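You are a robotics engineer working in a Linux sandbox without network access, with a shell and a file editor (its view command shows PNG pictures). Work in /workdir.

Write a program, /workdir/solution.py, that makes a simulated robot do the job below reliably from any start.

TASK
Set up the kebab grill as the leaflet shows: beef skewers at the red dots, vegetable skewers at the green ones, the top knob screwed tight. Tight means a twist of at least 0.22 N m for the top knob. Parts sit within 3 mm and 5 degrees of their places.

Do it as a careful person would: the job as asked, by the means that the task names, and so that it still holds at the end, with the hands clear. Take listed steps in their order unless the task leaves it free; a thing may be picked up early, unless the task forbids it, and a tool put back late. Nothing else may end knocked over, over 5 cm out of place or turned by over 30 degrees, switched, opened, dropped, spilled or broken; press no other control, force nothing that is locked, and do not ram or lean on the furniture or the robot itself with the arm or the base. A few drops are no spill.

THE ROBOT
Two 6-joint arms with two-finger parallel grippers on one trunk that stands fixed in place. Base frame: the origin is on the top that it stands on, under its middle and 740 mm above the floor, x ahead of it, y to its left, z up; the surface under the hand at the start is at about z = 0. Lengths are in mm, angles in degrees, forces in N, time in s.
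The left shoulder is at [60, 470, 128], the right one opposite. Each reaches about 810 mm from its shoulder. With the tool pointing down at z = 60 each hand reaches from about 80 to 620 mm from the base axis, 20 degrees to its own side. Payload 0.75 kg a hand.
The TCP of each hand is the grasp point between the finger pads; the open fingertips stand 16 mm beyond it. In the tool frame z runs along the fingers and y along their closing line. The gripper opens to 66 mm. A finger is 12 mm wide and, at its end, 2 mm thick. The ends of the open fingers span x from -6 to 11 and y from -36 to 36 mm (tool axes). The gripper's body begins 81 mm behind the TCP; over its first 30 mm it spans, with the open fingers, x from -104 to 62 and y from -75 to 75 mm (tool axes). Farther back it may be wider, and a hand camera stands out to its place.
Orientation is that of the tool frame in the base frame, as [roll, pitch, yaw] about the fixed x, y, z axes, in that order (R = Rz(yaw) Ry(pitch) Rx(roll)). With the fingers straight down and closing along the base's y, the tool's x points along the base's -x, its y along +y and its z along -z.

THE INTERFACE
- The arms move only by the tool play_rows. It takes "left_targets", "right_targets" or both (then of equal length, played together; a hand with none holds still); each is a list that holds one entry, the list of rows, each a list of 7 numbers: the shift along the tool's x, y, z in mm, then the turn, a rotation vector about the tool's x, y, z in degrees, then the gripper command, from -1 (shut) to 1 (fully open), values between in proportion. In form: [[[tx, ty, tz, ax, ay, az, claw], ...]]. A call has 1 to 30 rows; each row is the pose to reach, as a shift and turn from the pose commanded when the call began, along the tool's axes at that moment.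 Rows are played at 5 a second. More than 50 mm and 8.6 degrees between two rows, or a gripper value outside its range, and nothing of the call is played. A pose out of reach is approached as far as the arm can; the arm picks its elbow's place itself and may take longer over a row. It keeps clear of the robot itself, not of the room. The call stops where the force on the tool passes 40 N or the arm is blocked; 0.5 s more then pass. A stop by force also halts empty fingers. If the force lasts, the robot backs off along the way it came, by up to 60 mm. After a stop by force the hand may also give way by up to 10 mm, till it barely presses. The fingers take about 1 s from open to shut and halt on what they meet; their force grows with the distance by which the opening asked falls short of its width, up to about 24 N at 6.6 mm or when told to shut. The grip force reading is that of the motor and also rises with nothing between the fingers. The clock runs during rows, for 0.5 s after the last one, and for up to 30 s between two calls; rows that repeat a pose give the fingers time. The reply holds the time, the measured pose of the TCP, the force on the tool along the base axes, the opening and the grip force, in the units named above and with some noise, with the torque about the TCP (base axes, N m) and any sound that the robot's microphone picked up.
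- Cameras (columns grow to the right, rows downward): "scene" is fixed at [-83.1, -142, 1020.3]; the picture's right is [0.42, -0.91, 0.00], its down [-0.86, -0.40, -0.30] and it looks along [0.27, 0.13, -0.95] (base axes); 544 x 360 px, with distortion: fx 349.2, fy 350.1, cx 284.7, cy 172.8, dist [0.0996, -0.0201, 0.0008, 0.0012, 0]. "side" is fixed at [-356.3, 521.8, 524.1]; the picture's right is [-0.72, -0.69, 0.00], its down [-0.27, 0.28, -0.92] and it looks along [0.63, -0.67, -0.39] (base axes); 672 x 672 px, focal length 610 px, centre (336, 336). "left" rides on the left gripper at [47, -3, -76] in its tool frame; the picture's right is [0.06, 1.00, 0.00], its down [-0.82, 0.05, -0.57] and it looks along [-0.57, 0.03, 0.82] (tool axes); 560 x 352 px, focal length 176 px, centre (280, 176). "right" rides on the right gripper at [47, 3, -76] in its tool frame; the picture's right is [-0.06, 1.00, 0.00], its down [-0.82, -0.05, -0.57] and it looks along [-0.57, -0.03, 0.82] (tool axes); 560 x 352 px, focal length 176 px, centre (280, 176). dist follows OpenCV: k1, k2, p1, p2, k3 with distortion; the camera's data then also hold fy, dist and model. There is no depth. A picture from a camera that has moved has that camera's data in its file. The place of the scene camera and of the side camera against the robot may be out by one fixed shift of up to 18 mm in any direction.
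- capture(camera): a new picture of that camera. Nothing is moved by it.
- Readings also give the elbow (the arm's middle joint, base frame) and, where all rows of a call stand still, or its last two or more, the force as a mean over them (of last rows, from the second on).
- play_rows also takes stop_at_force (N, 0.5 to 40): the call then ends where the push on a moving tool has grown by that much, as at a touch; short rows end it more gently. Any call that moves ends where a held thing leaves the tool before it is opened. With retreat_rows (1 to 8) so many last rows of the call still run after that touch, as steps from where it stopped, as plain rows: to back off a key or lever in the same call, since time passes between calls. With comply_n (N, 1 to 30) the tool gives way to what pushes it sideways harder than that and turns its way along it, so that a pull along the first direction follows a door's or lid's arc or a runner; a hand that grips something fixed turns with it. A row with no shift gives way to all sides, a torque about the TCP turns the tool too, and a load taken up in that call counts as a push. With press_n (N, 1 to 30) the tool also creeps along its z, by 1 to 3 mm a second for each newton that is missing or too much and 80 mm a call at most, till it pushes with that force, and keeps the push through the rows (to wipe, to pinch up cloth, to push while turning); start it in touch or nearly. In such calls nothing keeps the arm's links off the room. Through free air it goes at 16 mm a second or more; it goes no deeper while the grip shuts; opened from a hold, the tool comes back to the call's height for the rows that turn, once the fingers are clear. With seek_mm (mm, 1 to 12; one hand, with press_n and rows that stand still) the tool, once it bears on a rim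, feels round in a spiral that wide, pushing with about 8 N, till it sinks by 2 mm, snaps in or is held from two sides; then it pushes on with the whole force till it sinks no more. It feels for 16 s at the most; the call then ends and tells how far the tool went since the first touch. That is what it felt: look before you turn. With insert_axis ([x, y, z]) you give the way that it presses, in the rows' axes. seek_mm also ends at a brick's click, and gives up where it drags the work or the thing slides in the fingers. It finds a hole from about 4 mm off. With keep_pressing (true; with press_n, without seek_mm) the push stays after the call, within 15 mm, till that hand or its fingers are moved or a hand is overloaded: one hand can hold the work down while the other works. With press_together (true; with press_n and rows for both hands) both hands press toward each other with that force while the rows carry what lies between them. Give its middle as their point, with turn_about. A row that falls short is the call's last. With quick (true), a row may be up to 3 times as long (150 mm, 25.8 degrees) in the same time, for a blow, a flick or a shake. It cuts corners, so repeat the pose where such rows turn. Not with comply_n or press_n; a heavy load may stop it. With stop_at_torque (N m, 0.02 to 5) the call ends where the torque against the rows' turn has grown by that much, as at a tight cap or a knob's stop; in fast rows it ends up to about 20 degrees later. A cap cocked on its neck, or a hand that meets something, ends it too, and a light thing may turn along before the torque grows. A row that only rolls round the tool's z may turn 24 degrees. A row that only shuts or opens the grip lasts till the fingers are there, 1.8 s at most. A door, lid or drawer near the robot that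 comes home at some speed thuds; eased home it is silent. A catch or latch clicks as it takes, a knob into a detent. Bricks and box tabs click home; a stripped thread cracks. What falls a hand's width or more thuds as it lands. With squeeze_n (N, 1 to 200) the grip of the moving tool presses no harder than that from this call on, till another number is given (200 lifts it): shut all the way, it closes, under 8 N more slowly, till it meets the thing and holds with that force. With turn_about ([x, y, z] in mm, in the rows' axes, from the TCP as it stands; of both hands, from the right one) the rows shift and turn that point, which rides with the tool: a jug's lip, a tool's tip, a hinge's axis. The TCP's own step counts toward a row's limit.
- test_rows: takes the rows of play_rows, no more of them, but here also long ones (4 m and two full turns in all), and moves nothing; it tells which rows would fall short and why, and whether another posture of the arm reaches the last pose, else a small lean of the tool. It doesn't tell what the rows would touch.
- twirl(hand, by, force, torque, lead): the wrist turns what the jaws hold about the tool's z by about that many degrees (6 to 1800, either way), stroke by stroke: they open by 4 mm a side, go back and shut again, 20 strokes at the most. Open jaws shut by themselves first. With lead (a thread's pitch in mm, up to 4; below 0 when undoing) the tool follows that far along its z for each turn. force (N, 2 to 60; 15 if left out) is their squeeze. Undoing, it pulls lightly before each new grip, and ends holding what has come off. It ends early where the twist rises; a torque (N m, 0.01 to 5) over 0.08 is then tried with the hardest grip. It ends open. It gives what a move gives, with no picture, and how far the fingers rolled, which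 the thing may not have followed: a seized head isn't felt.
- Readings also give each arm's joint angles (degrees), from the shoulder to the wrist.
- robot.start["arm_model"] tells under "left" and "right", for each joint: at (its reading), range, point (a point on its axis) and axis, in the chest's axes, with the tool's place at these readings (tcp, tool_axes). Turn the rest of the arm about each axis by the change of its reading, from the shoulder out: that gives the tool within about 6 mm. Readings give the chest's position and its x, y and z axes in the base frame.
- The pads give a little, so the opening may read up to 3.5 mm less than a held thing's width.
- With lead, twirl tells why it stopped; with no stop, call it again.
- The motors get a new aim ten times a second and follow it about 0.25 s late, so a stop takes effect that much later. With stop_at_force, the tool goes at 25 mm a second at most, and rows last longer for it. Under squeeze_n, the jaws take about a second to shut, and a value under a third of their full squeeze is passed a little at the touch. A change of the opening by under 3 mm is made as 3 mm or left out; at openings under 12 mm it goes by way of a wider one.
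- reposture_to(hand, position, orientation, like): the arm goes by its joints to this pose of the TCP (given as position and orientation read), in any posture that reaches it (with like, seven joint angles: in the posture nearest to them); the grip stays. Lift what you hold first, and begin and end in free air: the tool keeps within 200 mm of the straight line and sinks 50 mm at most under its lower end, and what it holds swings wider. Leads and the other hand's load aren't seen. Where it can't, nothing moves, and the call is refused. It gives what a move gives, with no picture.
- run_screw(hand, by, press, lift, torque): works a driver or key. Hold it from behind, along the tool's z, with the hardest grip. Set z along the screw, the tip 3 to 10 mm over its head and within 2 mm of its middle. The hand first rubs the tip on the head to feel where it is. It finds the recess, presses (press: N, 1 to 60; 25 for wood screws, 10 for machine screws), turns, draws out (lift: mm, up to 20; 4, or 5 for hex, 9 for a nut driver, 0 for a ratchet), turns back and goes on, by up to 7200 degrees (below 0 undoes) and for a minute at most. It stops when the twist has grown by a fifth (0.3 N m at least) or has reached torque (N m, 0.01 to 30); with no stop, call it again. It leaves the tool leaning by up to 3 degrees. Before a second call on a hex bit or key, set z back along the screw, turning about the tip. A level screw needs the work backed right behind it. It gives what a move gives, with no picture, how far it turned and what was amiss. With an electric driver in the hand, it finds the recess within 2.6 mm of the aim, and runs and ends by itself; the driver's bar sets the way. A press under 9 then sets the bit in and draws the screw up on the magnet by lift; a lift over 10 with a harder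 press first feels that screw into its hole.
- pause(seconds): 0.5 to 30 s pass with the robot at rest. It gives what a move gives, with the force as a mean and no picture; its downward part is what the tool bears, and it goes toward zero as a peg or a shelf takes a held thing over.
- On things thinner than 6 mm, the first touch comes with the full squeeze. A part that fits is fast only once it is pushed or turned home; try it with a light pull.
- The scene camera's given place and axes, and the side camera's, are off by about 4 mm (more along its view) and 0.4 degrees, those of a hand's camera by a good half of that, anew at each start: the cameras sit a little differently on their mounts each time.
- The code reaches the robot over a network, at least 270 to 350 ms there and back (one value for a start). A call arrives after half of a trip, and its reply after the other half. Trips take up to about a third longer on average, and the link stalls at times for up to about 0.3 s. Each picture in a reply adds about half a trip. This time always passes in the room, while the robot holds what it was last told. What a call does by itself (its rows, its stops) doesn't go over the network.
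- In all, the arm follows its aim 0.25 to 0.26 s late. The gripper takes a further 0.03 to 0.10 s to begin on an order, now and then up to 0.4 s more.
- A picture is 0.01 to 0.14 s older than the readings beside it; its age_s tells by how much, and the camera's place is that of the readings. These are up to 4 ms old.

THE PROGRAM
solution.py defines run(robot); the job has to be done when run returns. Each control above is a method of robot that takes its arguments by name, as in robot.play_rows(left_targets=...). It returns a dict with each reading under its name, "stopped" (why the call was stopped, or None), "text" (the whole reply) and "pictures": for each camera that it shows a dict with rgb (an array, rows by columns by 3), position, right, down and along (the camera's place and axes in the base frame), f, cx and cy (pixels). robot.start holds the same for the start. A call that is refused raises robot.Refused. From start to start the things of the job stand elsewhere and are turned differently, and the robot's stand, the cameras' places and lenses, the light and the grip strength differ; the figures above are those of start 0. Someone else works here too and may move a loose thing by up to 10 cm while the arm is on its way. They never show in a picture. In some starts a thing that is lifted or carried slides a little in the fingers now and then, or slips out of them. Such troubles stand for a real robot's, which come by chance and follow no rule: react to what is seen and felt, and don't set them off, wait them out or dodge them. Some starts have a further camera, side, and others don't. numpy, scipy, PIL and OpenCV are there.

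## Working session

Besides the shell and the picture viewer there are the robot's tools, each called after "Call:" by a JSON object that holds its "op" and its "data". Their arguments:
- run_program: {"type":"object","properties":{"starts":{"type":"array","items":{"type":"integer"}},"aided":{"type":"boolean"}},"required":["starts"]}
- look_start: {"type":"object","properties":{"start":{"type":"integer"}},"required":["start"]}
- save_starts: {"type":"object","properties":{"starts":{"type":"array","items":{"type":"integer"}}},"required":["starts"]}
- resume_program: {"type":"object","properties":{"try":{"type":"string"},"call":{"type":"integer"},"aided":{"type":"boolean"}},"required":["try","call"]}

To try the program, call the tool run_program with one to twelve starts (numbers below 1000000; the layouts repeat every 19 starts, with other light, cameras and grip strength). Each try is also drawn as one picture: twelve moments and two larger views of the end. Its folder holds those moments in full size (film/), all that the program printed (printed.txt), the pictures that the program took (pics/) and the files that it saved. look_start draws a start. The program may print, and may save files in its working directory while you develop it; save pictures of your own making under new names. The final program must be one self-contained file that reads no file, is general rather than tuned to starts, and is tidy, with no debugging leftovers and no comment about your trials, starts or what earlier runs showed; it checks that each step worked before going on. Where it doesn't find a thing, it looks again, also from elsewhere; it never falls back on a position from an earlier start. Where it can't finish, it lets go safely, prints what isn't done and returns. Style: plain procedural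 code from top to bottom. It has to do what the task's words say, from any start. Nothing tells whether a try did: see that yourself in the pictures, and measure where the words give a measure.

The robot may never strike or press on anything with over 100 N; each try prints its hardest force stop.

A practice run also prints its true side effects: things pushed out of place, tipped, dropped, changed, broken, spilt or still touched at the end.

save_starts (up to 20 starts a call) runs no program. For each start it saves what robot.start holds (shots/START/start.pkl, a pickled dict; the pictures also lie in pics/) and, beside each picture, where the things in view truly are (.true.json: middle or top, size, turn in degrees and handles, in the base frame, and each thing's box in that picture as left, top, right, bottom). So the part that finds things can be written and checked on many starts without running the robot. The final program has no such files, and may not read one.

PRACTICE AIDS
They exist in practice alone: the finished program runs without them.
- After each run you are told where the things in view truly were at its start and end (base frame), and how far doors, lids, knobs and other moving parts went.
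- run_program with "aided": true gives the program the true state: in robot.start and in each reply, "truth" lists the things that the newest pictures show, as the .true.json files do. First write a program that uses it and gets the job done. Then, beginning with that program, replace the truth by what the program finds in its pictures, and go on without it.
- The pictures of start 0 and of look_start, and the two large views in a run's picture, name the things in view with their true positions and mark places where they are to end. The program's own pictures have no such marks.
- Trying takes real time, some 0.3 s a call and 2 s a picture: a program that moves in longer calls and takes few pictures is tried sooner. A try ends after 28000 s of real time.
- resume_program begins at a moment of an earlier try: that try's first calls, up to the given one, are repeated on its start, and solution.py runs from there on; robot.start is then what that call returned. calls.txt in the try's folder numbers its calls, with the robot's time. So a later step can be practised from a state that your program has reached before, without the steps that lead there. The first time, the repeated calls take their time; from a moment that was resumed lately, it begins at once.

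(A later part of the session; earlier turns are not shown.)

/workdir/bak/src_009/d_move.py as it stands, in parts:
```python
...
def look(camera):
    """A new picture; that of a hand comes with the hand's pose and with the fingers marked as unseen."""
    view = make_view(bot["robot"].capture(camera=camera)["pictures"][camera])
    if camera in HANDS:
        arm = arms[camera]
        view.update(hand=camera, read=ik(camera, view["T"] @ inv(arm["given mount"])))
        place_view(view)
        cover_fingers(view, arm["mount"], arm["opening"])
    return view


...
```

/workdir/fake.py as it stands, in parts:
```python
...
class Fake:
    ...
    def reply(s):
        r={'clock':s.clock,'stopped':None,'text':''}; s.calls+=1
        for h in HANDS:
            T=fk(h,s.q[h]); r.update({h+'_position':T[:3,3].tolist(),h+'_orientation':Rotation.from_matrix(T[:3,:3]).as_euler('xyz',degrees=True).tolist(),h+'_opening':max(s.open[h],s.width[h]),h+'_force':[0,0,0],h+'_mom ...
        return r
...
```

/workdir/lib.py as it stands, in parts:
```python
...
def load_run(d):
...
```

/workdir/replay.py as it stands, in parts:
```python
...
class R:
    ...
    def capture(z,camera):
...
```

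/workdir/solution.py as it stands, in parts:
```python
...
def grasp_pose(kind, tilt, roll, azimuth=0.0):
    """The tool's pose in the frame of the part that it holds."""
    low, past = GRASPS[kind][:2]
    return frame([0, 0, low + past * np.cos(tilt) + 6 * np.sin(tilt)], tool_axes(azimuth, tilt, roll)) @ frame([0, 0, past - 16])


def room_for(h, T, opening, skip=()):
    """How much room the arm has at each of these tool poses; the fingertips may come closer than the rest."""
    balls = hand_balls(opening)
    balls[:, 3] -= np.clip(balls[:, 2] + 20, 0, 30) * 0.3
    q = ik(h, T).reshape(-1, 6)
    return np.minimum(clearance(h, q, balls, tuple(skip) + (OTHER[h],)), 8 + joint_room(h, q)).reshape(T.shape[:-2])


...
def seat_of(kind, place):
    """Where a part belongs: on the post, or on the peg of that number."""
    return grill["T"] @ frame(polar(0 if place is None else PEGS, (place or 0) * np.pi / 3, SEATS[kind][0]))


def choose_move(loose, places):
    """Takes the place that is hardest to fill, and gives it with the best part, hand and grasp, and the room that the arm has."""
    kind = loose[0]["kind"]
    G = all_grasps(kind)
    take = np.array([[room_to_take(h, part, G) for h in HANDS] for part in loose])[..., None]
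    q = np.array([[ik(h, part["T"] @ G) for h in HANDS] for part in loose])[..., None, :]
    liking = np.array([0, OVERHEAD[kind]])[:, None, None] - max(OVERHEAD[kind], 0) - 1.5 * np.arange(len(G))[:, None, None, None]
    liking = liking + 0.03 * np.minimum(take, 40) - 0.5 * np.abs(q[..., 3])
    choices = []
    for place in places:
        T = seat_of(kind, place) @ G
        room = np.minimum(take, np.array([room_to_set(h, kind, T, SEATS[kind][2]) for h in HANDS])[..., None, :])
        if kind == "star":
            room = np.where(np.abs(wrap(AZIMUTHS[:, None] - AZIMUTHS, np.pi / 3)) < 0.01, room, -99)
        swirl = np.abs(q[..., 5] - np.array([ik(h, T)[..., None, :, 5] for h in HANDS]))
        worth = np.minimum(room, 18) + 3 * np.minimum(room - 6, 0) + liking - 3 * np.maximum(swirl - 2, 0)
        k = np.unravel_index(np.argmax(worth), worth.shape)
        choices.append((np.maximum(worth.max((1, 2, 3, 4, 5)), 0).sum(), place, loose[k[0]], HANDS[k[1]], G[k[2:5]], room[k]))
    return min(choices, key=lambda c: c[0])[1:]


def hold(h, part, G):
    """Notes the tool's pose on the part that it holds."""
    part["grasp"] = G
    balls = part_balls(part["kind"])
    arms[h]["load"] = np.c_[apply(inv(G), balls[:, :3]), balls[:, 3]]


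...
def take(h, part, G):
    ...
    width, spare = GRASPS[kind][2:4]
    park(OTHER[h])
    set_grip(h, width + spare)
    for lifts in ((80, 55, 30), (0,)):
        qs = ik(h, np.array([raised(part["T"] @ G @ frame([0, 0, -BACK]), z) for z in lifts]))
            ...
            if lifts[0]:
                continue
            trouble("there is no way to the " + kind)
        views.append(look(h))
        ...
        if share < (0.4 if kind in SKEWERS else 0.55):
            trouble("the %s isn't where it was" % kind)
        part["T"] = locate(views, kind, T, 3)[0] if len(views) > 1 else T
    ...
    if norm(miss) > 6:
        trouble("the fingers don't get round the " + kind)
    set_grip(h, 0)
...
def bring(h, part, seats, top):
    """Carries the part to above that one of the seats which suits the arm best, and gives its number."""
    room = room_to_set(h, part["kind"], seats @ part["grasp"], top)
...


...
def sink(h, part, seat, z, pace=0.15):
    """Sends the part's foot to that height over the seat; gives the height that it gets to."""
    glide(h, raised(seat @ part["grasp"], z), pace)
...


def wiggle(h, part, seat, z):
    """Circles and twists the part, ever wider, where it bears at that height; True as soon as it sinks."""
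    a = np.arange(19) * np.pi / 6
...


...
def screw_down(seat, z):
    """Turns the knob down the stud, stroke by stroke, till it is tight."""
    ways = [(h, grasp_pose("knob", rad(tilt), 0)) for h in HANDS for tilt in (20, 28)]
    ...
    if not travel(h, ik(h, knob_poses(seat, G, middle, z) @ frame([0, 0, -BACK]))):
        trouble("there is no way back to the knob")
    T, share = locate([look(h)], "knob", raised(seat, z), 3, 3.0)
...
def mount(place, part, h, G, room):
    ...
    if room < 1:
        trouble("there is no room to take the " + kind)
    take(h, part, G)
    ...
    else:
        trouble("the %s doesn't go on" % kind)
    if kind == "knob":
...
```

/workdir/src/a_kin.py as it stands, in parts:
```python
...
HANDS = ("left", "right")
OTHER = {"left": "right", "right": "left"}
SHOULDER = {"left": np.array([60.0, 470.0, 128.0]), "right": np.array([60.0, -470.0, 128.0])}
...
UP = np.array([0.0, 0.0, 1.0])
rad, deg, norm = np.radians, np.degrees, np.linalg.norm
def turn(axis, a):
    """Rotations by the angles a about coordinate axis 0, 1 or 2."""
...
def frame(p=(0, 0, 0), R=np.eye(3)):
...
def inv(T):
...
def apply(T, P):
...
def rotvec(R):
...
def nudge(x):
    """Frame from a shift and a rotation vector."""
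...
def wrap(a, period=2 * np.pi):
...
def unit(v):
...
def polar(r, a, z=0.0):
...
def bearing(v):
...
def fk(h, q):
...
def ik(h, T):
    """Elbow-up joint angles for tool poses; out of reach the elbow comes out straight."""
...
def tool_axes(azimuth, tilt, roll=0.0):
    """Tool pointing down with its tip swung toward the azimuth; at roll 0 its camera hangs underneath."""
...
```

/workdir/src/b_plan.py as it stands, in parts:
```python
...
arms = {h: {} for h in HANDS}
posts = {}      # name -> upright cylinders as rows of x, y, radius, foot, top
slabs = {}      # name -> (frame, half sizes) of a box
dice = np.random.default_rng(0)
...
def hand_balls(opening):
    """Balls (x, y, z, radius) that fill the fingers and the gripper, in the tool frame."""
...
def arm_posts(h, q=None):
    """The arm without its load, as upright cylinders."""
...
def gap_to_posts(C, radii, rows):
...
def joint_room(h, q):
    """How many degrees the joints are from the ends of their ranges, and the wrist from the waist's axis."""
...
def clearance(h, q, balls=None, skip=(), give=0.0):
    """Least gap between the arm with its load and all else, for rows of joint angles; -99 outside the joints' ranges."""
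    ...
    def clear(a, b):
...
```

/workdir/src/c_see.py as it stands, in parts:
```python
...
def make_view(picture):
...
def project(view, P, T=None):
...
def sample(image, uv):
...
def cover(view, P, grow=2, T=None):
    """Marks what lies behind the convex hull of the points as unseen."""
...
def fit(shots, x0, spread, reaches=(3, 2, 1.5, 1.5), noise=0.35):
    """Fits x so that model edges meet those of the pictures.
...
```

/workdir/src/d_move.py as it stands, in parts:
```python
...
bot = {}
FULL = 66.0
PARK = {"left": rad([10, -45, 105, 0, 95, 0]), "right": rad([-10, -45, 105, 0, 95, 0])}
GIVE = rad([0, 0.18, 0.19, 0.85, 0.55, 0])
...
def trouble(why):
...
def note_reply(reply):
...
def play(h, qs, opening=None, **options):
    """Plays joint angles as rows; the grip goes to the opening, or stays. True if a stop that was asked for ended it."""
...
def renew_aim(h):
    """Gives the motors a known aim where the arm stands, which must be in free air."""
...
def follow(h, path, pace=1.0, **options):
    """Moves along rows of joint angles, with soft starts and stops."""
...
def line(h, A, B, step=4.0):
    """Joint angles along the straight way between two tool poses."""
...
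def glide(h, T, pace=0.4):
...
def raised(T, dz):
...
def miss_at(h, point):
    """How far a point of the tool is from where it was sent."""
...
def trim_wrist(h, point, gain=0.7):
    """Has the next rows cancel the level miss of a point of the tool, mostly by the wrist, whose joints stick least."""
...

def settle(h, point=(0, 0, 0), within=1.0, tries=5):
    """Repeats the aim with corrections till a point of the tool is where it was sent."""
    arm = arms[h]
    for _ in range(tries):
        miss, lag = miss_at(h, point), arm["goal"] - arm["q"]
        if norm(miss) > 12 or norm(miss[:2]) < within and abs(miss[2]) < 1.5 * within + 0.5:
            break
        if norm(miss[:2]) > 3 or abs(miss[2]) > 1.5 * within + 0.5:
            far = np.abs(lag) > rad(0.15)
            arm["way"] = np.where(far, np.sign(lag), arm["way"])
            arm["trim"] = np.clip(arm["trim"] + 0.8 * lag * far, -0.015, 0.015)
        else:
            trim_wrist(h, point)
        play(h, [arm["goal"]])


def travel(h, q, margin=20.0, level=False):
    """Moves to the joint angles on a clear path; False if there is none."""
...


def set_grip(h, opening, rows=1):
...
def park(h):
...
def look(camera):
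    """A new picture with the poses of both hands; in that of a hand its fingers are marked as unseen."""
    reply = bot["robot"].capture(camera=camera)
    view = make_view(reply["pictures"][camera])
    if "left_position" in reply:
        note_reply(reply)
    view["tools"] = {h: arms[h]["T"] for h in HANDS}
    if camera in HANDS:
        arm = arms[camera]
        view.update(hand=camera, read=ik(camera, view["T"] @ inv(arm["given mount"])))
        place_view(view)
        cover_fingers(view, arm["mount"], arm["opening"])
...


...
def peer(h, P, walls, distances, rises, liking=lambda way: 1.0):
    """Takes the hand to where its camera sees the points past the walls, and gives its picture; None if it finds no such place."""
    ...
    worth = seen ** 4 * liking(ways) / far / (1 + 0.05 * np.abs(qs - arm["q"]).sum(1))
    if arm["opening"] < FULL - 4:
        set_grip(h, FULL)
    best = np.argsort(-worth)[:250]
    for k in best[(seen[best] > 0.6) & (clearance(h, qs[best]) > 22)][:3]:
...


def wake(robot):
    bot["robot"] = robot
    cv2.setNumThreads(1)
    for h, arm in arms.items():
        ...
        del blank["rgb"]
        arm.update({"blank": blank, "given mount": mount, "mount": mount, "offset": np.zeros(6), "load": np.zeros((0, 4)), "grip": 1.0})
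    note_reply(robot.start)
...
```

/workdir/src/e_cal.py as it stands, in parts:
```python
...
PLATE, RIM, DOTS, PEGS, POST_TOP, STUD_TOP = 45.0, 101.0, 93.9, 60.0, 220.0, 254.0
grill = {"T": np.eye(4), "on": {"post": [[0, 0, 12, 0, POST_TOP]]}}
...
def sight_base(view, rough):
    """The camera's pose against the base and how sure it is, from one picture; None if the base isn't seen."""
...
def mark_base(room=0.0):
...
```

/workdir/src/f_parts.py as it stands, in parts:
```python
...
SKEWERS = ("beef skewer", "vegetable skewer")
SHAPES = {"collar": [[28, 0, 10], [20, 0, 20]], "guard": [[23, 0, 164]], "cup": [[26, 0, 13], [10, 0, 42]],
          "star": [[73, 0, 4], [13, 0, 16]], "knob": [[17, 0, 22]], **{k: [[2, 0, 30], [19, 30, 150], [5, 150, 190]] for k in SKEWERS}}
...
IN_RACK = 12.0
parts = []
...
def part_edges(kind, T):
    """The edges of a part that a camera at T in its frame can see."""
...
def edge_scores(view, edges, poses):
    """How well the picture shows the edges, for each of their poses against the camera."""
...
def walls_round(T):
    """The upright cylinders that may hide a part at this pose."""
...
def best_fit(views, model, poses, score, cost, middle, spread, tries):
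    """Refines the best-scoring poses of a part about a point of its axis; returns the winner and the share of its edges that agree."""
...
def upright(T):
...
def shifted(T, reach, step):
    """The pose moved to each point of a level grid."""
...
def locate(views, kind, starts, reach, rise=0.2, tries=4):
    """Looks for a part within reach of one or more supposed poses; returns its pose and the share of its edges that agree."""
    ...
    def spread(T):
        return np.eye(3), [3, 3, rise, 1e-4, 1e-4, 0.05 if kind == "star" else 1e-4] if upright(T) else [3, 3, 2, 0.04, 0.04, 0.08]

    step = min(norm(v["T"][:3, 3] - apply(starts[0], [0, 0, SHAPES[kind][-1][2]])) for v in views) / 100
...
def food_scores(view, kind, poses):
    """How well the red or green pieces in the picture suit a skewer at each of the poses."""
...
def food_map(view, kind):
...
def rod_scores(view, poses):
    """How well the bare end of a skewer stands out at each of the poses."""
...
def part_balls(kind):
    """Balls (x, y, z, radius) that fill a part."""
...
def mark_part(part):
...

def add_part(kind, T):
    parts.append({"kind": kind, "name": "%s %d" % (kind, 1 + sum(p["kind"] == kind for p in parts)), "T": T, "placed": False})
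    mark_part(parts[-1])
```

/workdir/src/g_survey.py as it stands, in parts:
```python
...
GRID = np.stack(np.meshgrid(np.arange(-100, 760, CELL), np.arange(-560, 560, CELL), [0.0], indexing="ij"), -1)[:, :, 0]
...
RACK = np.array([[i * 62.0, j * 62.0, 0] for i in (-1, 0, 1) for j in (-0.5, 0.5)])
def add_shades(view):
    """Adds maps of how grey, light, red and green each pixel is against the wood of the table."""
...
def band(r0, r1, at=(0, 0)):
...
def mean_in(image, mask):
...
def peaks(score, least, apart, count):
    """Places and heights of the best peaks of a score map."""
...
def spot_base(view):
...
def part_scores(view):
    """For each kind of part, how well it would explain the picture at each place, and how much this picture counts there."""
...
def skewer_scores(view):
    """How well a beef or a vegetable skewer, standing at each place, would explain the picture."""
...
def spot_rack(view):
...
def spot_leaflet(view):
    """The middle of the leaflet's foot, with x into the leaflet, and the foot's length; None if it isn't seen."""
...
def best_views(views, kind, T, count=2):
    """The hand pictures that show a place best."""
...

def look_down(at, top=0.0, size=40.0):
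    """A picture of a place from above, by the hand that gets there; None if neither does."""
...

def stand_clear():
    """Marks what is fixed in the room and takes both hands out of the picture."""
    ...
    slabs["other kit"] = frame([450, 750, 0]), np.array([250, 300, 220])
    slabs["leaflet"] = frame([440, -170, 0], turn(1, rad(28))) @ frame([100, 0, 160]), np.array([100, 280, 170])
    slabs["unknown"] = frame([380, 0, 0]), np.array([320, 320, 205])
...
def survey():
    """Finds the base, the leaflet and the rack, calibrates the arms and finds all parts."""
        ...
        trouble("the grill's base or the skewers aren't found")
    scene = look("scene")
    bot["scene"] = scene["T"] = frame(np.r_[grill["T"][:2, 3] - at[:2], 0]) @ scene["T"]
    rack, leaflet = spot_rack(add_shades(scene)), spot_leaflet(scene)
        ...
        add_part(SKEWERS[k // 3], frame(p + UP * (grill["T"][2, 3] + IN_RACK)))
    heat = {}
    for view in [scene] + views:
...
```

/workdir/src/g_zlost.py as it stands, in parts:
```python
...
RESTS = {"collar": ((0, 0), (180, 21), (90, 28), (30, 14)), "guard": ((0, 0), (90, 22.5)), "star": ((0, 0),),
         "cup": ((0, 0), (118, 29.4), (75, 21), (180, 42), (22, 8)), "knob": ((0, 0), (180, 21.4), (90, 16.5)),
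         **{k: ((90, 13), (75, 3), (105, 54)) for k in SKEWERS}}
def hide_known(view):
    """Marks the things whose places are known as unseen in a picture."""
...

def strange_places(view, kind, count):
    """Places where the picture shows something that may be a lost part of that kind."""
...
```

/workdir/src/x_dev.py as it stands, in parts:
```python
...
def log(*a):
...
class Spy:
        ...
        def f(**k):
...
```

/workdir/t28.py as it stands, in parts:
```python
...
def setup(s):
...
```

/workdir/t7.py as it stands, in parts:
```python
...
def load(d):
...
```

View /workdir/view/a.png

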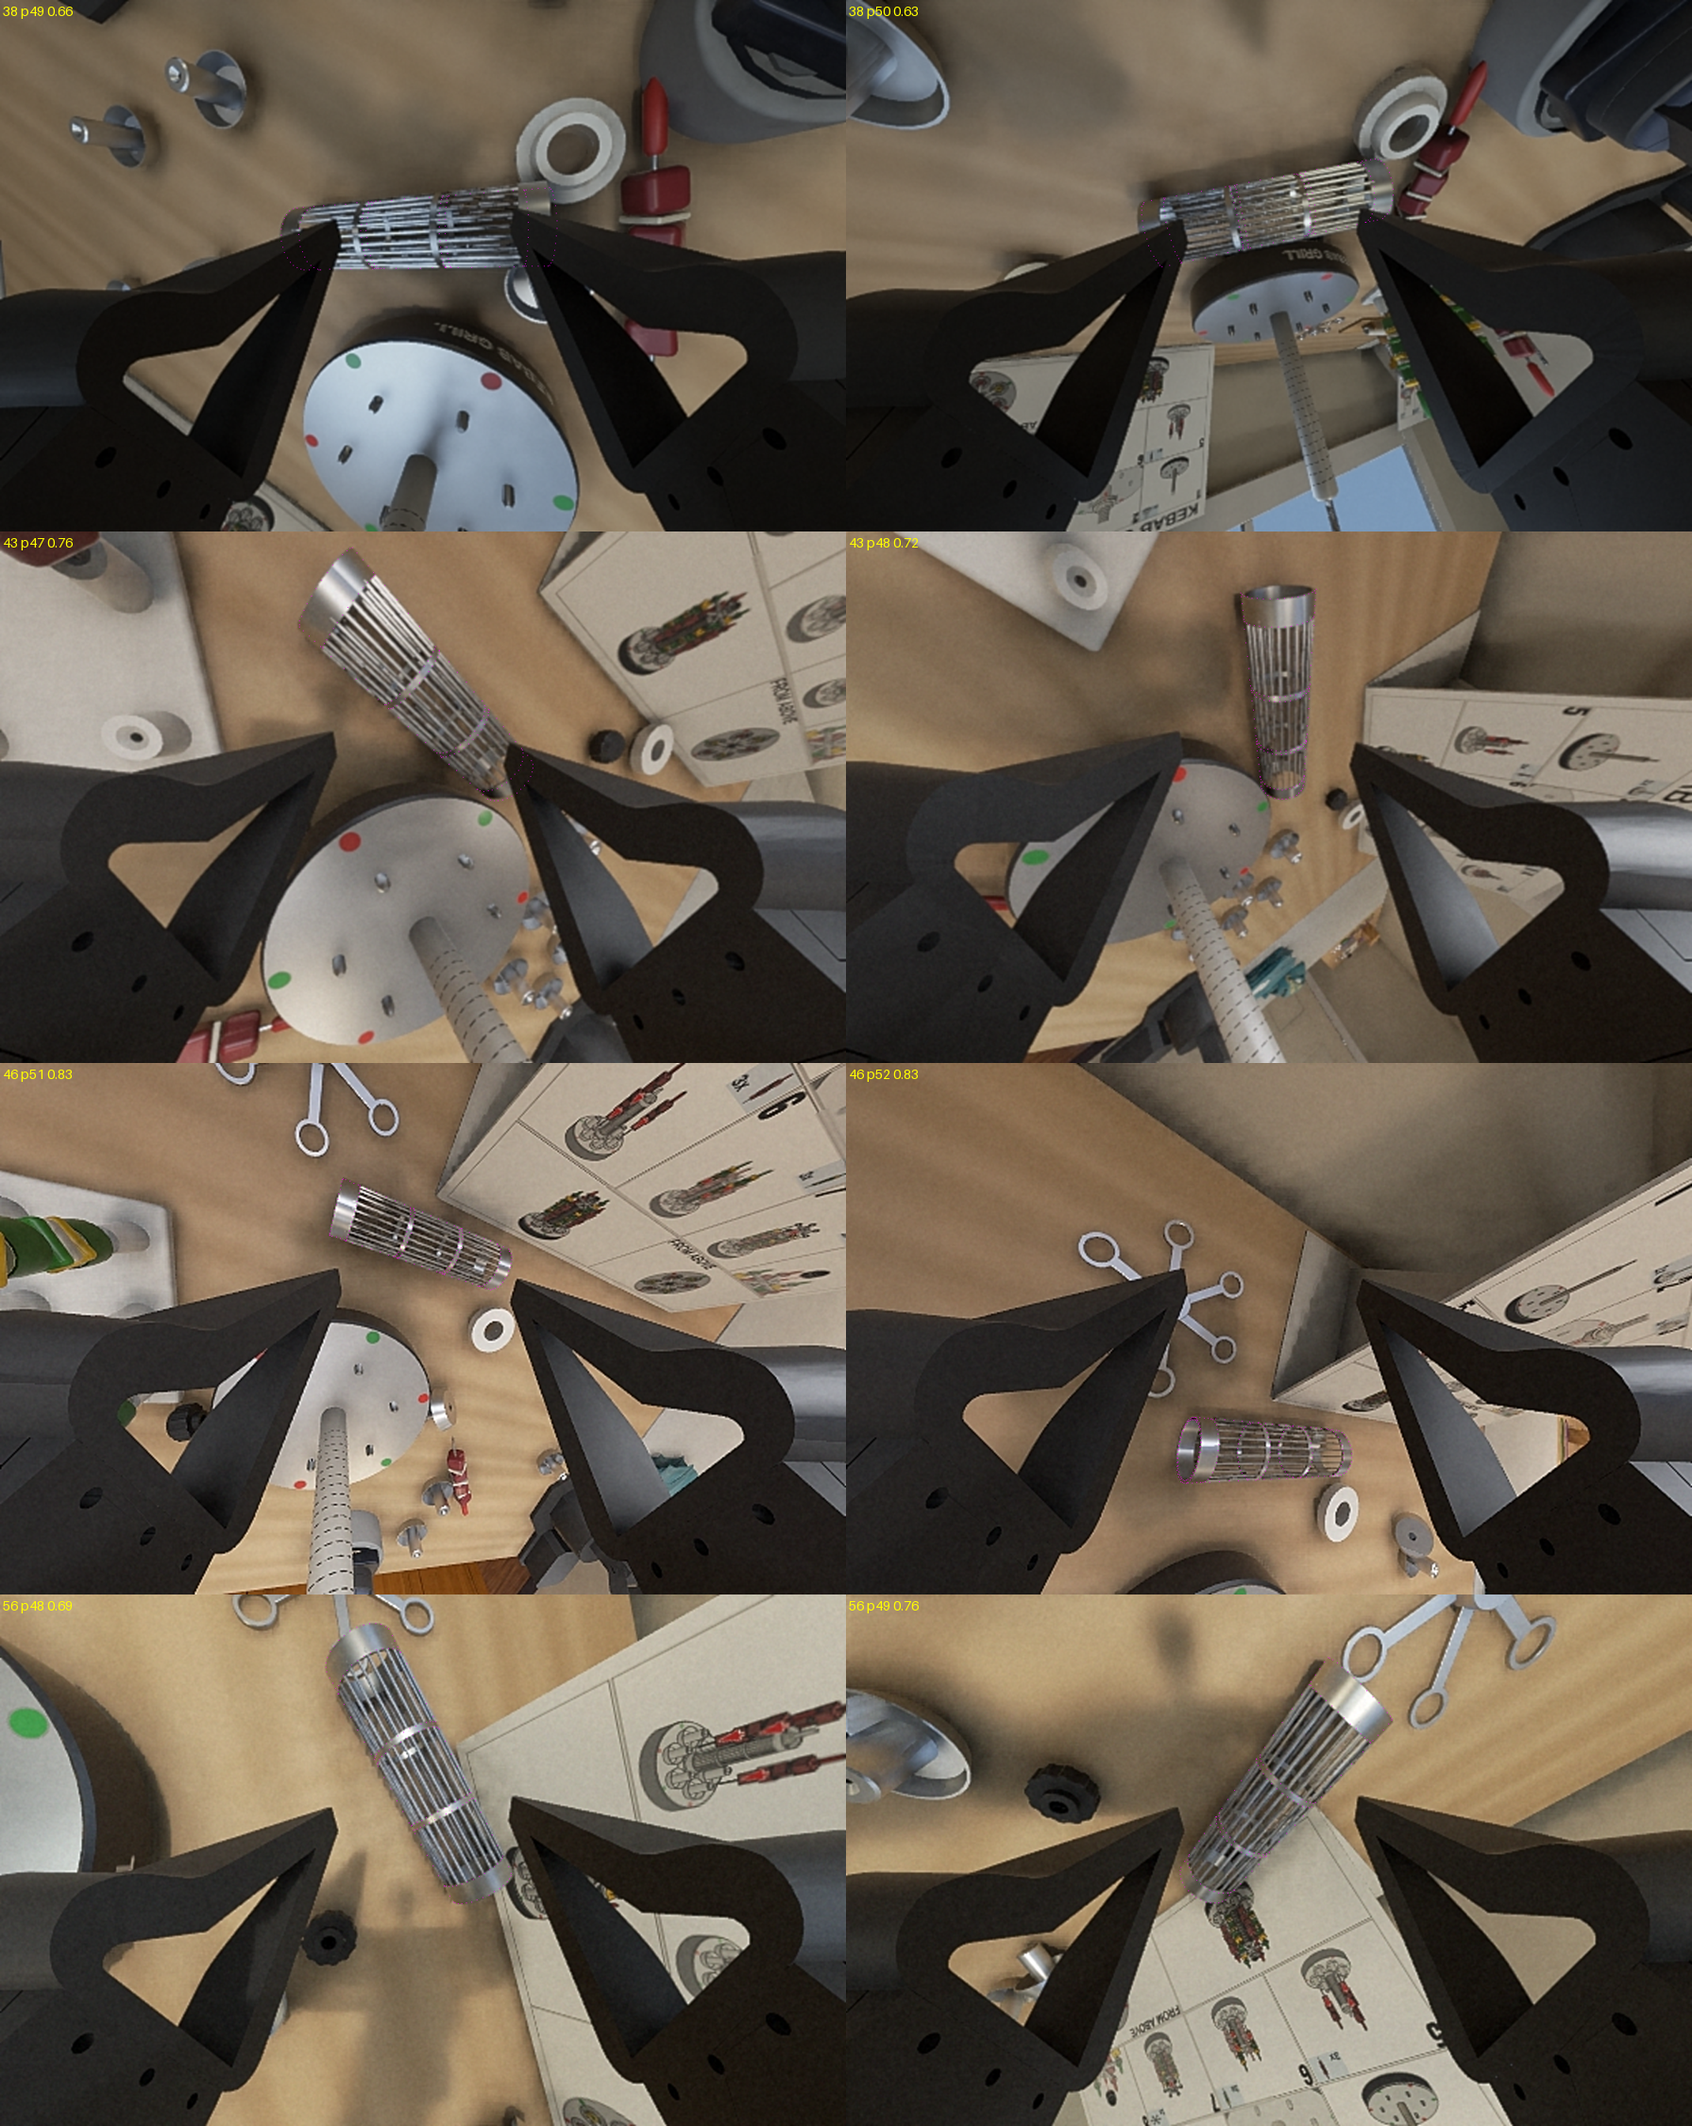

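```bash
cd /workdir && python - <<'EOF'
s=open('src/g_zlost.py').read()
a=s.index('def strange_places')
s=s[:a]+'''def strange_map(view, kind):
    """How much the picture shows, at each place, of something that may be a lost part of that kind."""
    view = dict(view, open=view["open"].copy())
    hide_known(view)
    logs = cv2.GaussianBlur(np.log(view["rgb"] + 20), (0, 0), 0.8)
    busy = np.clip(norm(np.dstack([cv2.Sobel(logs, -1, 1, 0), cv2.Sobel(logs, -1, 0, 1)]), axis=-1) / 1.2 - 0.15, 0, 1)
    busy = food_map(view, kind) if kind in SKEWERS else busy
    if "hand" not in view:
        change = logs - cv2.GaussianBlur(np.log(bot["scene"]["rgb"] + 20), (0, 0), 0.8)
        busy = busy * np.clip(cv2.dilate(norm(change - np.median(change, (0, 1)), axis=-1), np.ones((3, 3))) / 0.15 - 0.5, 0, 1)
    busy = sample(np.float32(busy * view["open"]), project(view, GRID + 15 * UP))
    busy = mean_in(busy, band(0, size_of(kind)) + band(0, 0.6 * size_of(kind))) * size_of(kind) / 25
    return busy * (GRID[..., 0] > -60) * (GRID[..., 0] < 660) * (np.abs(GRID[..., 1]) < 500)


def size_of(kind):
    return max(SHAPES[kind][0][0], SHAPES[kind][-1][2] / 2.5)


def search(view, kind, at):
    """Looks for a part that has come to rest in any way about a place; returns its pose and the share of its edges that agree."""
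    out, length = norm((at - grill["T"][:3, 3])[:2]), SHAPES[kind][-1][2]
    floors = grill["T"][2, 3] + np.array([0] * int(out > RIM - 25) + [PLATE] * int(out < RIM))
    yaws = rad(np.arange(0, 180, 4) if kind == "guard" else np.arange(0, 360, 6 if kind in SKEWERS else 10))
    starts = np.array([frame([at[0], at[1], floor], turn(2, yaw)) @ frame([-length / 2 * np.sin(rad(tilt)), 0, z], turn(1, rad(tilt)))
                       for floor in floors for tilt, z in RESTS[kind] for yaw in (yaws if tilt % 180 else [0])])
    if kind not in SKEWERS:
        return locate([view], kind, starts, 36 if kind == "guard" else 26, tries=20)
    poses = np.vstack([shifted(T, 28, 4) for T in starts])
    score = food_scores(view, kind, poses) - 0.4 * np.abs(poses[:, 2, 2])
    return locate([view], kind, poses[np.argsort(-score)[:8]], 12, tries=8) if score.max() > 0.3 else (starts[0], 0.0)
'''
open('src/g_zlost.py','w').write(s)
EOF
cat > t68.py <<'EOF'
exec(open('lib.py').read())
import re
for s in map(int,sys.argv[1:]):
    d='runs/010_start%d'%s; O=load_run(d); S=pickle.loads(O['states'][min(O['states'])])
    for D,k in ((arms,'arms'),(posts,'posts'),(slabs,'slabs'),(grill,'grill')): D.clear(); D.update(S[k])
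    for h in HANDS: arms[h]['q']=PARK[h]
    for l in open(d+'/log.txt'):
        w=l.split()
        if len(w)<5: continue
        if w[3]=='DROP': name=re.search(r'DROP (\D+\d)',l).group(1); kind=name[:-2]; posts.pop(name,None)
        if w[3]=='lies':
            at=np.array(re.search(r'\[(.*)\]',l).group(1).split(),float); n=int(w[2][1:]); out='%d p%d %-6s'%(s,n,kind[:6])
            for m in (n+1,n+2):
                u=O['V'].get(m)
                if not u or not u.get('fallen') or kind=='knob': continue
                guess=at+polar(20,dice.uniform(0,7))
                g=peaks(strange_map(u,kind)*(norm((GRID-guess)[...,:2],axis=-1)<45),0.05,50,1); g=g[0][0] if g else guess
                t0=time.time(); T,sh=search(u,kind,g); c=apply(T,[0,0,SHAPES[kind][-1][2]/2])
                out+=' | %2.0f => %.2f tilt %3.0f off %-16s %.0fs'%(norm((g-at)[:2]),sh,deg(np.arccos(T[2,2])),np.round(c-at),time.time()-t0)
            print(out,flush=True)
            posts[name]=np.array([[*at[:2],40 if kind in SKEWERS+('guard','star') else 30,0,40]])
EOF
(OMP_NUM_THREADS=1 python t68.py 38 39 40 41 > d1.txt &  OMP_NUM_THREADS=1 python t68.py 43 46 56 > d2.txt; wait); cat d1.txt d2.txt
```

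```text
38 p21 cup    | 28 => 0.85 tilt 117 off [ 6.  1. -0.]    4s | 47 => 0.43 tilt 124 off [67. 11. -0.]    3s
38 p27 beef s | 17 => 1.00 tilt  94 off [ 4. -3.  3.]    5s | 16 => 1.00 tilt  99 off [-3. -7.  7.]    5s
38 p32 knob  
38 p37 cup    |  8 => 0.77 tilt 118 off [ 6.  0. -4.]    6s |  3 => 0.75 tilt 118 off [ 6.  1. -4.]    7s
38 p42 collar
38 p48 guard  | 17 => 0.77 tilt  89 off [ 7. -0. -3.]    13s | 25 => 0.82 tilt  90 off [12.  3. -9.]    4s
38 p53 cup    | 20 => 1.00 tilt 120 off [ 6. -0.  2.]    3s | 20 => 0.87 tilt 118 off [ 6.  2. -3.]    4s
39 p21 cup    |  9 => 0.81 tilt 119 off [ 5. -2. -2.]    5s | 24 => 0.72 tilt 117 off [ 5. -3.  0.]    6s
39 p27 beef s | 22 => 1.00 tilt  99 off [ 3. -4.  9.]    5s | 12 => 0.88 tilt  94 off [ 1. -3.  1.]    5s
39 p33 cup    |  2 => 0.77 tilt 118 off [ 4. -1. -1.]    6s | 14 => 0.75 tilt 118 off [ 4. -2.  1.]    6s
39 p38 collar |  6 => 0.94 tilt   0 off [ 5. -3. -0.]    3s | 16 => 0.84 tilt   0 off [ 3. -2. -0.]    3s
39 p47 cup    |  4 => 0.84 tilt 118 off [ 6. -1. -2.]    5s |  6 => 0.76 tilt 118 off [ 6. -1. -0.]    6s
40 p21 cup    |  2 => 0.76 tilt  76 off [ 3. -2.  1.]    4s | 30 => 0.54 tilt  74 off [-21.  -5.   3.] 3s
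40 p27 beef s |  6 => 1.00 tilt  96 off [ 5. -7.  7.]    5s | 12 => 0.60 tilt  89 off [-5.  2. -1.]    5s
40 p34 cup    | 11 => 0.84 tilt 118 off [ 1. -1.  3.]    7s | 25 => 0.80 tilt 117 off [ 1. -1.  3.]    6s
40 p39 collar |  3 => 0.94 tilt  33 off [ 0. -3.  4.]    3s |  5 => 0.94 tilt  33 off [ 0. -2.  4.]    3s
40 p49 cup    |  6 => 0.75 tilt 118 off [1. 0. 2.]       7s | 32 => 0.76 tilt 118 off [-1. -0.  2.]    9s
41 p21 cup    |  6 => 0.71 tilt 118 off [-2. -2.  3.]    7s |  1 => 0.69 tilt 120 off [-3. -0.  3.]    7s
41 p27 beef s
41 p30 knob  
41 p35 cup    |  8 => 0.74 tilt 118 off [-2. -1.  2.]    6s | 19 => 0.82 tilt 118 off [-2. -0.  3.]    7s
41 p40 collar | 12 => 0.91 tilt 180 off [8. 4. 2.]       3s | 13 => 0.95 tilt 179 off [7. 5. 3.]       4s
41 p50 cup    |  4 => 0.74 tilt 117 off [2. 4. 2.]       5s |  9 => 0.70 tilt 119 off [3. 2. 4.]       6s
43 p26 beef s |  9 => 0.91 tilt  94 off [ 6. -2.  3.]    6s | 11 => 0.83 tilt  89 off [  6. -15.  -3.] 6s
43 p35 collar | 18 => 0.95 tilt 180 off [ 2.  0. -1.]    3s | 25 => 0.89 tilt 179 off [ 2. -0. -2.]    3s
43 p41 vegeta | 24 => 1.00 tilt  95 off [2. 1. 5.]       5s | 26 => 0.67 tilt  89 off [12.  4. -3.]    5s
43 p46 guard  |  8 => 0.80 tilt  90 off [2. 1. 0.]       16s |  7 => 0.69 tilt  88 off [ 3.  2. -0.]    4s
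43 p51 cup    |  2 => 0.75 tilt 119 off [ 1.  2. -3.]    6s | 22 => 0.66 tilt 117 off [ 2.  0. -1.]    8s
46 p21 cup    |  7 => 0.82 tilt 117 off [ 2.  2. -0.]    5s | 13 => 0.69 tilt 116 off [ 4.  5. -4.]    3s
46 p27 beef s |  4 => 1.00 tilt  90 off [ 2. -0.  1.]    4s | 20 => 1.00 tilt  95 off [ 1. -5.  4.]    5s
46 p32 knob  
46 p37 cup    |  5 => 0.77 tilt 118 off [ 0.  2. -2.]    4s | 26 => 0.84 tilt 116 off [-0.  3. -2.]    6s
46 p42 collar |  8 => 0.97 tilt 180 off [ 1.  3. -2.]    3s |  8 => 0.89 tilt 179 off [ 0.  3. -2.]    4s
46 p50 guard  |  9 => 0.83 tilt  91 off [-0.  4. -1.]    7s |  4 => 0.84 tilt  90 off [-1.  3. -1.]    4s
46 p55 cup    |  6 => 0.86 tilt 118 off [ 4.  1. -2.]    6s | 20 => 0.73 tilt 117 off [ 4.  1. -1.]    4s
56 p24 beef s |  2 => 0.91 tilt  89 off [-6.  1.  0.]    6s |  2 => 0.87 tilt  89 off [-6.  3. -1.]    6s
56 p29 knob  
56 p34 cup    |  6 => 0.75 tilt 119 off [-6. -2. -1.]    6s | 18 => 0.80 tilt 122 off [-6. -1. -0.]    7s
56 p39 collar | 37 => 0.82 tilt 179 off [-7. -1. -2.]    3s | 35 => 0.92 tilt 179 off [-7. -1. -2.]    4s
56 p47 guard  | 13 => 0.69 tilt  90 off [-5. -1. -0.]    24s | 26 => 0.79 tilt  90 off [-6. -1. -1.]    12s
56 p52 cup    |  6 => 0.77 tilt 118 off [-8. -1. -3.]    6s |  7 => 0.75 tilt 119 off [-6. -3. -3.]    6s
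```

```bash
cd /workdir && python - <<'EOF'
s=open('src/d_move.py').read()
a=s.index('def settle'); b=s.index('def travel')
s=s[:a]+'''def settle(h, point=(0, 0, 0), within=1.0, tries=5):
    """Repeats the aim with corrections till a point of the tool is where it was sent."""
    arm = arms[h]
    for _ in range(tries):
        miss, lag = miss_at(h, point), arm["goal"] - arm["q"]
        if norm(miss) > 12 or norm(miss[:2]) < within and abs(miss[2]) < 2.5:
            break
        far = np.abs(lag) > rad(0.25)
        if far.any() and (norm(miss[:2]) > 3 or abs(miss[2]) > 2.5):
            arm["trim"] = np.clip(arm["trim"] + 0.6 * lag * far * (arm["way"] * np.sign(lag) > 0.5), -0.015, 0.015)
            arm["way"] = np.where(far, np.sign(lag), arm["way"])
        else:
            trim_wrist(h, point)
        play(h, [arm["goal"]])


'''+s[b:]
s=s.replace('''    view["tools"] = {h: arms[h]["T"] for h in HANDS}
    if camera in HANDS:
''','''    view["tools"] = {h: arms[h]["T"] for h in HANDS}
    if camera == "scene":
        view["T"] = bot["scene shift"] @ view["T"]
    else:
''').replace('''    if "left_position" in reply:
        note_reply(reply)
''','').replace('''    bot["robot"] = robot
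''','''    bot.update({"robot": robot, "scene shift": np.eye(4)})
''').replace('''    reply = bot["robot"].capture(camera=camera)
    view = make_view(reply["pictures"][camera])
''','''    view = make_view(bot["robot"].capture(camera=camera)["pictures"][camera])
''')
s=s.replace('''"load": np.zeros((0, 4)), "grip": 1.0})''','''"load": NOTHING, "grip": 1.0})''').replace('''FULL = 66.0
''','''FULL, NOTHING = 66.0, np.zeros((0, 4))
''')
s=s.replace('''    if arm["opening"] < FULL - 4:
        set_grip(h, FULL)
''','''    if arm["opening"] < FULL - 4 and clearance(h, arm["q"], hand_balls(FULL))[0] > 5:
        set_grip(h, FULL)
''')
open('src/d_move.py','w').write(s)

s=open('src/f_parts.py').read()
s=s.replace('''        return np.eye(3), [3, 3, rise, 1e-4, 1e-4, 0.05 if kind == "star" else 1e-4] if upright(T) else [3, 3, 2, 0.04, 0.04, 0.08]
''','''        tilt = 1e-4 if upright(T) else 0.01 if kind in SKEWERS else 0.04
        return np.eye(3), [3, 3, rise if upright(T) else 2, tilt, tilt, 1e-4 if upright(T) and kind != "star" else 0.06]
''')
s=s.replace('''def add_part(kind, T):
    parts.append({"kind": kind, "name": "%s %d" % (kind, 1 + sum(p["kind"] == kind for p in parts)), "T": T, "placed": False})
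    mark_part(parts[-1])''','''def add_part(kind, T):
    name = "%s %d" % (kind, 1 + sum(p["kind"] == kind for p in parts))
    parts.append({"kind": kind, "name": name, "T": T, "placed": False, "touches": 0})
    mark_part(parts[-1])
    return parts[-1]
''')
open('src/f_parts.py','w').write(s)

s=open('src/g_survey.py').read()
a=s.index('def look_down'); b=s.index('def stand_clear')
s=s[:a]+'''def look_down(at, top=0.0, size=40.0, distances=(170, 340)):
    """A picture of a place from above, by the hand that gets there; None if neither does."""
    P = at + np.r_[polar(size, np.arange(6.0), top), [[0, 0, 0]]]
    for h in sorted(HANDS, key=lambda h: norm(SHOULDER[h] - at) + dice.uniform(0, 120)):
        park(OTHER[h])
        view = peer(h, P, walls_round(frame(at)), distances, (50, 88))
        if view:
            return view
    return None


def on_table(at):
    return frame([at[0], at[1], grill["T"][2, 3]])


def vacant(score, lost=None):
    """The score map without the places that are taken or out of reach."""
    taken = [[*grill["T"][:2, 3], 112], [0, 0, 70]] + [[*p[:2], 40] for p in posts["rack"]] + [[*SHOULDER[h][:2], 115] for h in HANDS]
    taken += [[*p["T"][:2, 3], SHAPES[p["kind"]][0][0] + 12] for p in parts if not p["placed"] and p is not lost]
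    score = score * (GRID[..., 0] > -40) * (np.abs(GRID[..., 1]) < 520)
    for x, y, r in taken:
        score[np.hypot(GRID[..., 0] - x, GRID[..., 1] - y) < r] = 0
    return score


def find_standing(views, heat, kind, count):
    """Poses of up to so many parts of a kind; doubtful ones get a closer look."""
    found, doubtful = [], []
    for at, height in peaks(vacant(heat[kind][0] / (heat[kind][1] + 0.2)), 0.15, 40, count + 6):
        shown = best_views(views, kind, on_table(at)) if height > {"collar": 0.2, "guard": 0.25}.get(kind, 0.35) else []
        T, share = locate(shown, kind, on_table(at), 12) if shown else (None, 0)
        if share > 0.6:
            found.append((share + height, T))
        else:
            doubtful.append((height, on_table(at)))
    for height, T in doubtful[:4]:
        view = look_down(T[:3, 3], SHAPES[kind][-1][2]) if len(found) < count else None
        if view:
            views.append(view)
            T, share = locate([view], kind, T, 14)
            log("doubt", kind, height, share, T[:3, 3])
            found += [(share, T)] * int(share > 0.6 or share + height > 1.25)
    return [T for _, T in sorted(found, key=lambda f: -f[0])[:count]]


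def note_rack(scene):
    """Finds the full rack in the scene picture and notes its skewers."""
    rack = spot_rack(add_shades(scene))
    if rack is None:
        trouble("the skewers aren't found")
    places = apply(rack, RACK)
    posts["rack"] = np.array([[*p[:2], r, 0, top] for r, top in ((11, 38), (36, 9)) for p in places])
    food = np.array([skewer_scores(scene)[norm(GRID - p, axis=-1) < 7].mean(0) for p in places])
    parts[:] = [p for p in parts if p["kind"] not in SKEWERS]
    for k, p in enumerate(places[np.argsort(food[:, 1] - food[:, 0])]):
        add_part(SKEWERS[k // 3], raised(on_table(p), IN_RACK))


'''+s[b:]
a=s.index('    scene = look("scene")\n    bot["scene"]'); b=s.index('    heat = {}')
s=s[:a]+'''    bot["scene shift"] = frame(np.r_[grill["T"][:2, 3] - at[:2], 0])
    scene = look("scene")
    bot["first scene"] = scene["rgb"]
    note_rack(scene)
    leaflet = spot_leaflet(scene)
    if leaflet is not None:
        slabs["leaflet"] = leaflet[0] @ frame([-10, 0, 0], turn(1, rad(28))) @ frame([100, 0, 160]), np.array([100, leaflet[1] / 2 + 15, 170])
'''+s[b:]
s=s.replace('''    slabs["leaflet"] = frame([440''','''    slabs["odds and ends"] = frame([420, 550, 0]), np.array([270, 205, 35])
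    slabs["leaflet"] = frame([440''')
open('src/g_survey.py','w').write(s+'\n')

s=open('src/g_zlost.py').read()
s=s.replace('bot["scene"]["rgb"]','bot["first scene"]')
s+='''

def nearness(at, scale):
    return 1 / (1 + (norm((GRID - at)[..., :2], axis=-1) / scale) ** 2)


def scan(view, part, spot, guesses):
    """The best pose of a part that a hand's picture shows, among the guesses or about a spot, and the share of its edges that agree."""
    kind = part["kind"]
    found = [locate([view], kind, guesses, 9, 2.0) if len(guesses) else (None, 0.0)]
    if found[0][1] > 0.65:
        return found[0]
    places = [at for at, _ in peaks(strange_map(view, kind) * nearness(spot, 90), 0.08, 1.8 * size_of(kind), 2)]
    found += [search(view, kind, at) for at in places + [spot] * int(norm((spot - grill["T"][:3, 3])[:2]) < RIM + 40)]
    if kind not in SKEWERS:
        score, weight = part_scores(add_shades(view))[kind]
        found += [locate([view], kind, on_table(at), 14) for at, _ in peaks(vacant(score * (weight > 0.1), part) * nearness(spot, 150), 0.15, 40, 2)]
    others = np.array([p["T"][:3, 3] for p in parts if p is not part] + [[0, 0, 0]])
    return max(found, key=lambda f: f[1] if f[1] and norm(others - f[0][:3, 3], axis=1).min() > 9 else 0)


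def find_again(part, last, guesses):
    """Looks for a part: where it may well be, where the scene has changed, and then all over the table."""
    kind, top = part["kind"], SHAPES[part["kind"]][-1][2]
    posts.pop(part["name"], None)
    changes = peaks(strange_map(look("scene"), kind) * nearness(last, 200), 0.05, 1.8 * size_of(kind), 3)
    likely = [(at, []) for at, height in changes if height > 0.25] + [(G[0, :3, 3], G) for G in guesses]
    likely += [(at, []) for at, height in changes if height <= 0.25] + [(last, [])]
    rest = sorted((np.array([x, y, 0.0]) for x in (110, 290, 470) for y in (-330, -160, 10, 180, 330)), key=lambda at: norm(at - last))
    slabs["unknown"] = on_table(last), np.array([170, 170, top + 15])
    log("LOOK FOR", part["name"], last, str([(tuple(int(c) for c in at[:2]), round(x, 2)) for at, x in changes]))
    for spot, poses in 2 * likely + [(at, []) for at in rest]:
        view = look_down(spot, 10, 1.3 * size_of(kind), (150 + top, 340 + top / 2))
        T, share = scan(view, part, spot, poses) if view else (None, 0.0)
        log("scan", spot, share, *([T[:3, 3], deg(np.arccos(T[2, 2]))] if share else []))
        if share > 0.62:
            break
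    del slabs["unknown"]
    if share <= 0.62:
        trouble("the %s isn't found" % kind)
    part["T"] = T
    mark_part(part)


def fit_base(view, spread):
    """Follows shifts of the base in a hand's picture; False if the picture shows that the base isn't there."""
    B = grill["T"]
    shot = view, lambda u: inv(B @ nudge(np.r_[u[:3], 0, 0, u[3]])) @ view["T"], base_edges
    u, _, share, count = fit([shot], np.zeros(4), [spread, spread, 0.4, spread / 160])
    log("base", share, count, u * [1, 1, 1, 57])
    if share > 0.6 and count > 14:
        grill["T"] = B @ nudge([u[0], u[1], 0, 0, 0, u[3]])
        mark_base()
    return share > 0.4 or count < 25


def find_base(h):
    """Has a free hand look, from afar and then from near, where the base has gone."""
    for attempt in range(4):
        B = grill["T"]
        slabs["unknown"] = B, np.array([120, 120, STUD_TOP])
        view = peer(h, apply(B, polar(RIM, np.arange(6.0), PLATE)), posts["mast"], (280, 450), (40, 85))
        del slabs["unknown"]
        at = spot_base(add_shades(view)) if view else None
        grill["T"] = B if at is None or attempt == 3 else on_table(at) @ frame(R=B[:3, :3])
        sight = sight_base(view, True) if view else None
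        T = view["T"] @ inv(sight[0]) if sight else B
        grill["T"] = on_table(T[:3, 3]) @ frame(R=turn(2, bearing(T[:3, 0])))
        log("FIND BASE", at, T[:3, 3] - B[:3, 3], deg(bearing(T[:3, 0]) - bearing(B[:3, 0])))
        if sight:
            fit_base(view, 4.0)
            mark_base()
            view = peer(h, apply(grill["T"], polar(RIM, np.arange(6.0), PLATE)), posts["mast"], (170, 300), (40, 85))
            if view is None or fit_base(view, 3.0):
                break
    park(h)
'''
open('src/g_zlost.py','w').write(s)
EOF
cat > src/h_work.py <<'EOF'


# ---------------------------------------------------------------- choosing grasps

# height of the fingers' lowest corner on the part, how far they reach past its axis, its width, room to open, tilts by preference
GRASPS = {"collar": (1.5, 5, 56, 10, (53, 46, 57)), "guard": (141, 12, 45, 21, (50, 60, 40, 70)),
          "cup": (19, 11, 20, 24, (25, 33, 15, 42, 50)), "star": (5.5, 6, 25, 22, (20, 30, 10, 40, 50)),
          "knob": (3, 8, 33, 22, (20, 10, 28, 36)), **{k: (157, 8, 9.6, 26, (25, 35, 15, 45, 55)) for k in SKEWERS}}
# for a part that is only to be put elsewhere: the height at which it is pinched, and the widest angle from its axis
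PINCHES = {"collar": (6, 160), "guard": (140, 120), "cup": (33, 90), "star": (12, 60), "knob": (11, 160), **{k: (168, 120) for k in SKEWERS}}
# height of the part's foot on the grill, how far above that it meets its guide, how far above it comes in, how far above it counts as home
SEATS = {"collar": (45, 175, 222, 4), "guard": (57, 10, 213, 5.5), "cup": (45, 12, 28, 4.5), "star": (222, 32, 46, 4),
         "knob": (247, 8, 24, 3), **{k: (60, 27, 42, 5) for k in SKEWERS}}
# how much better it is to have the camera above the fingers than under them
OVERHEAD = {"collar": 0, "guard": 8, "cup": 3, "star": 0, "knob": 4, **{k: -12 for k in SKEWERS}}
AZIMUTHS = rad(np.arange(0, 360, 10))
BACK, LIFT = 45.0, 45.0


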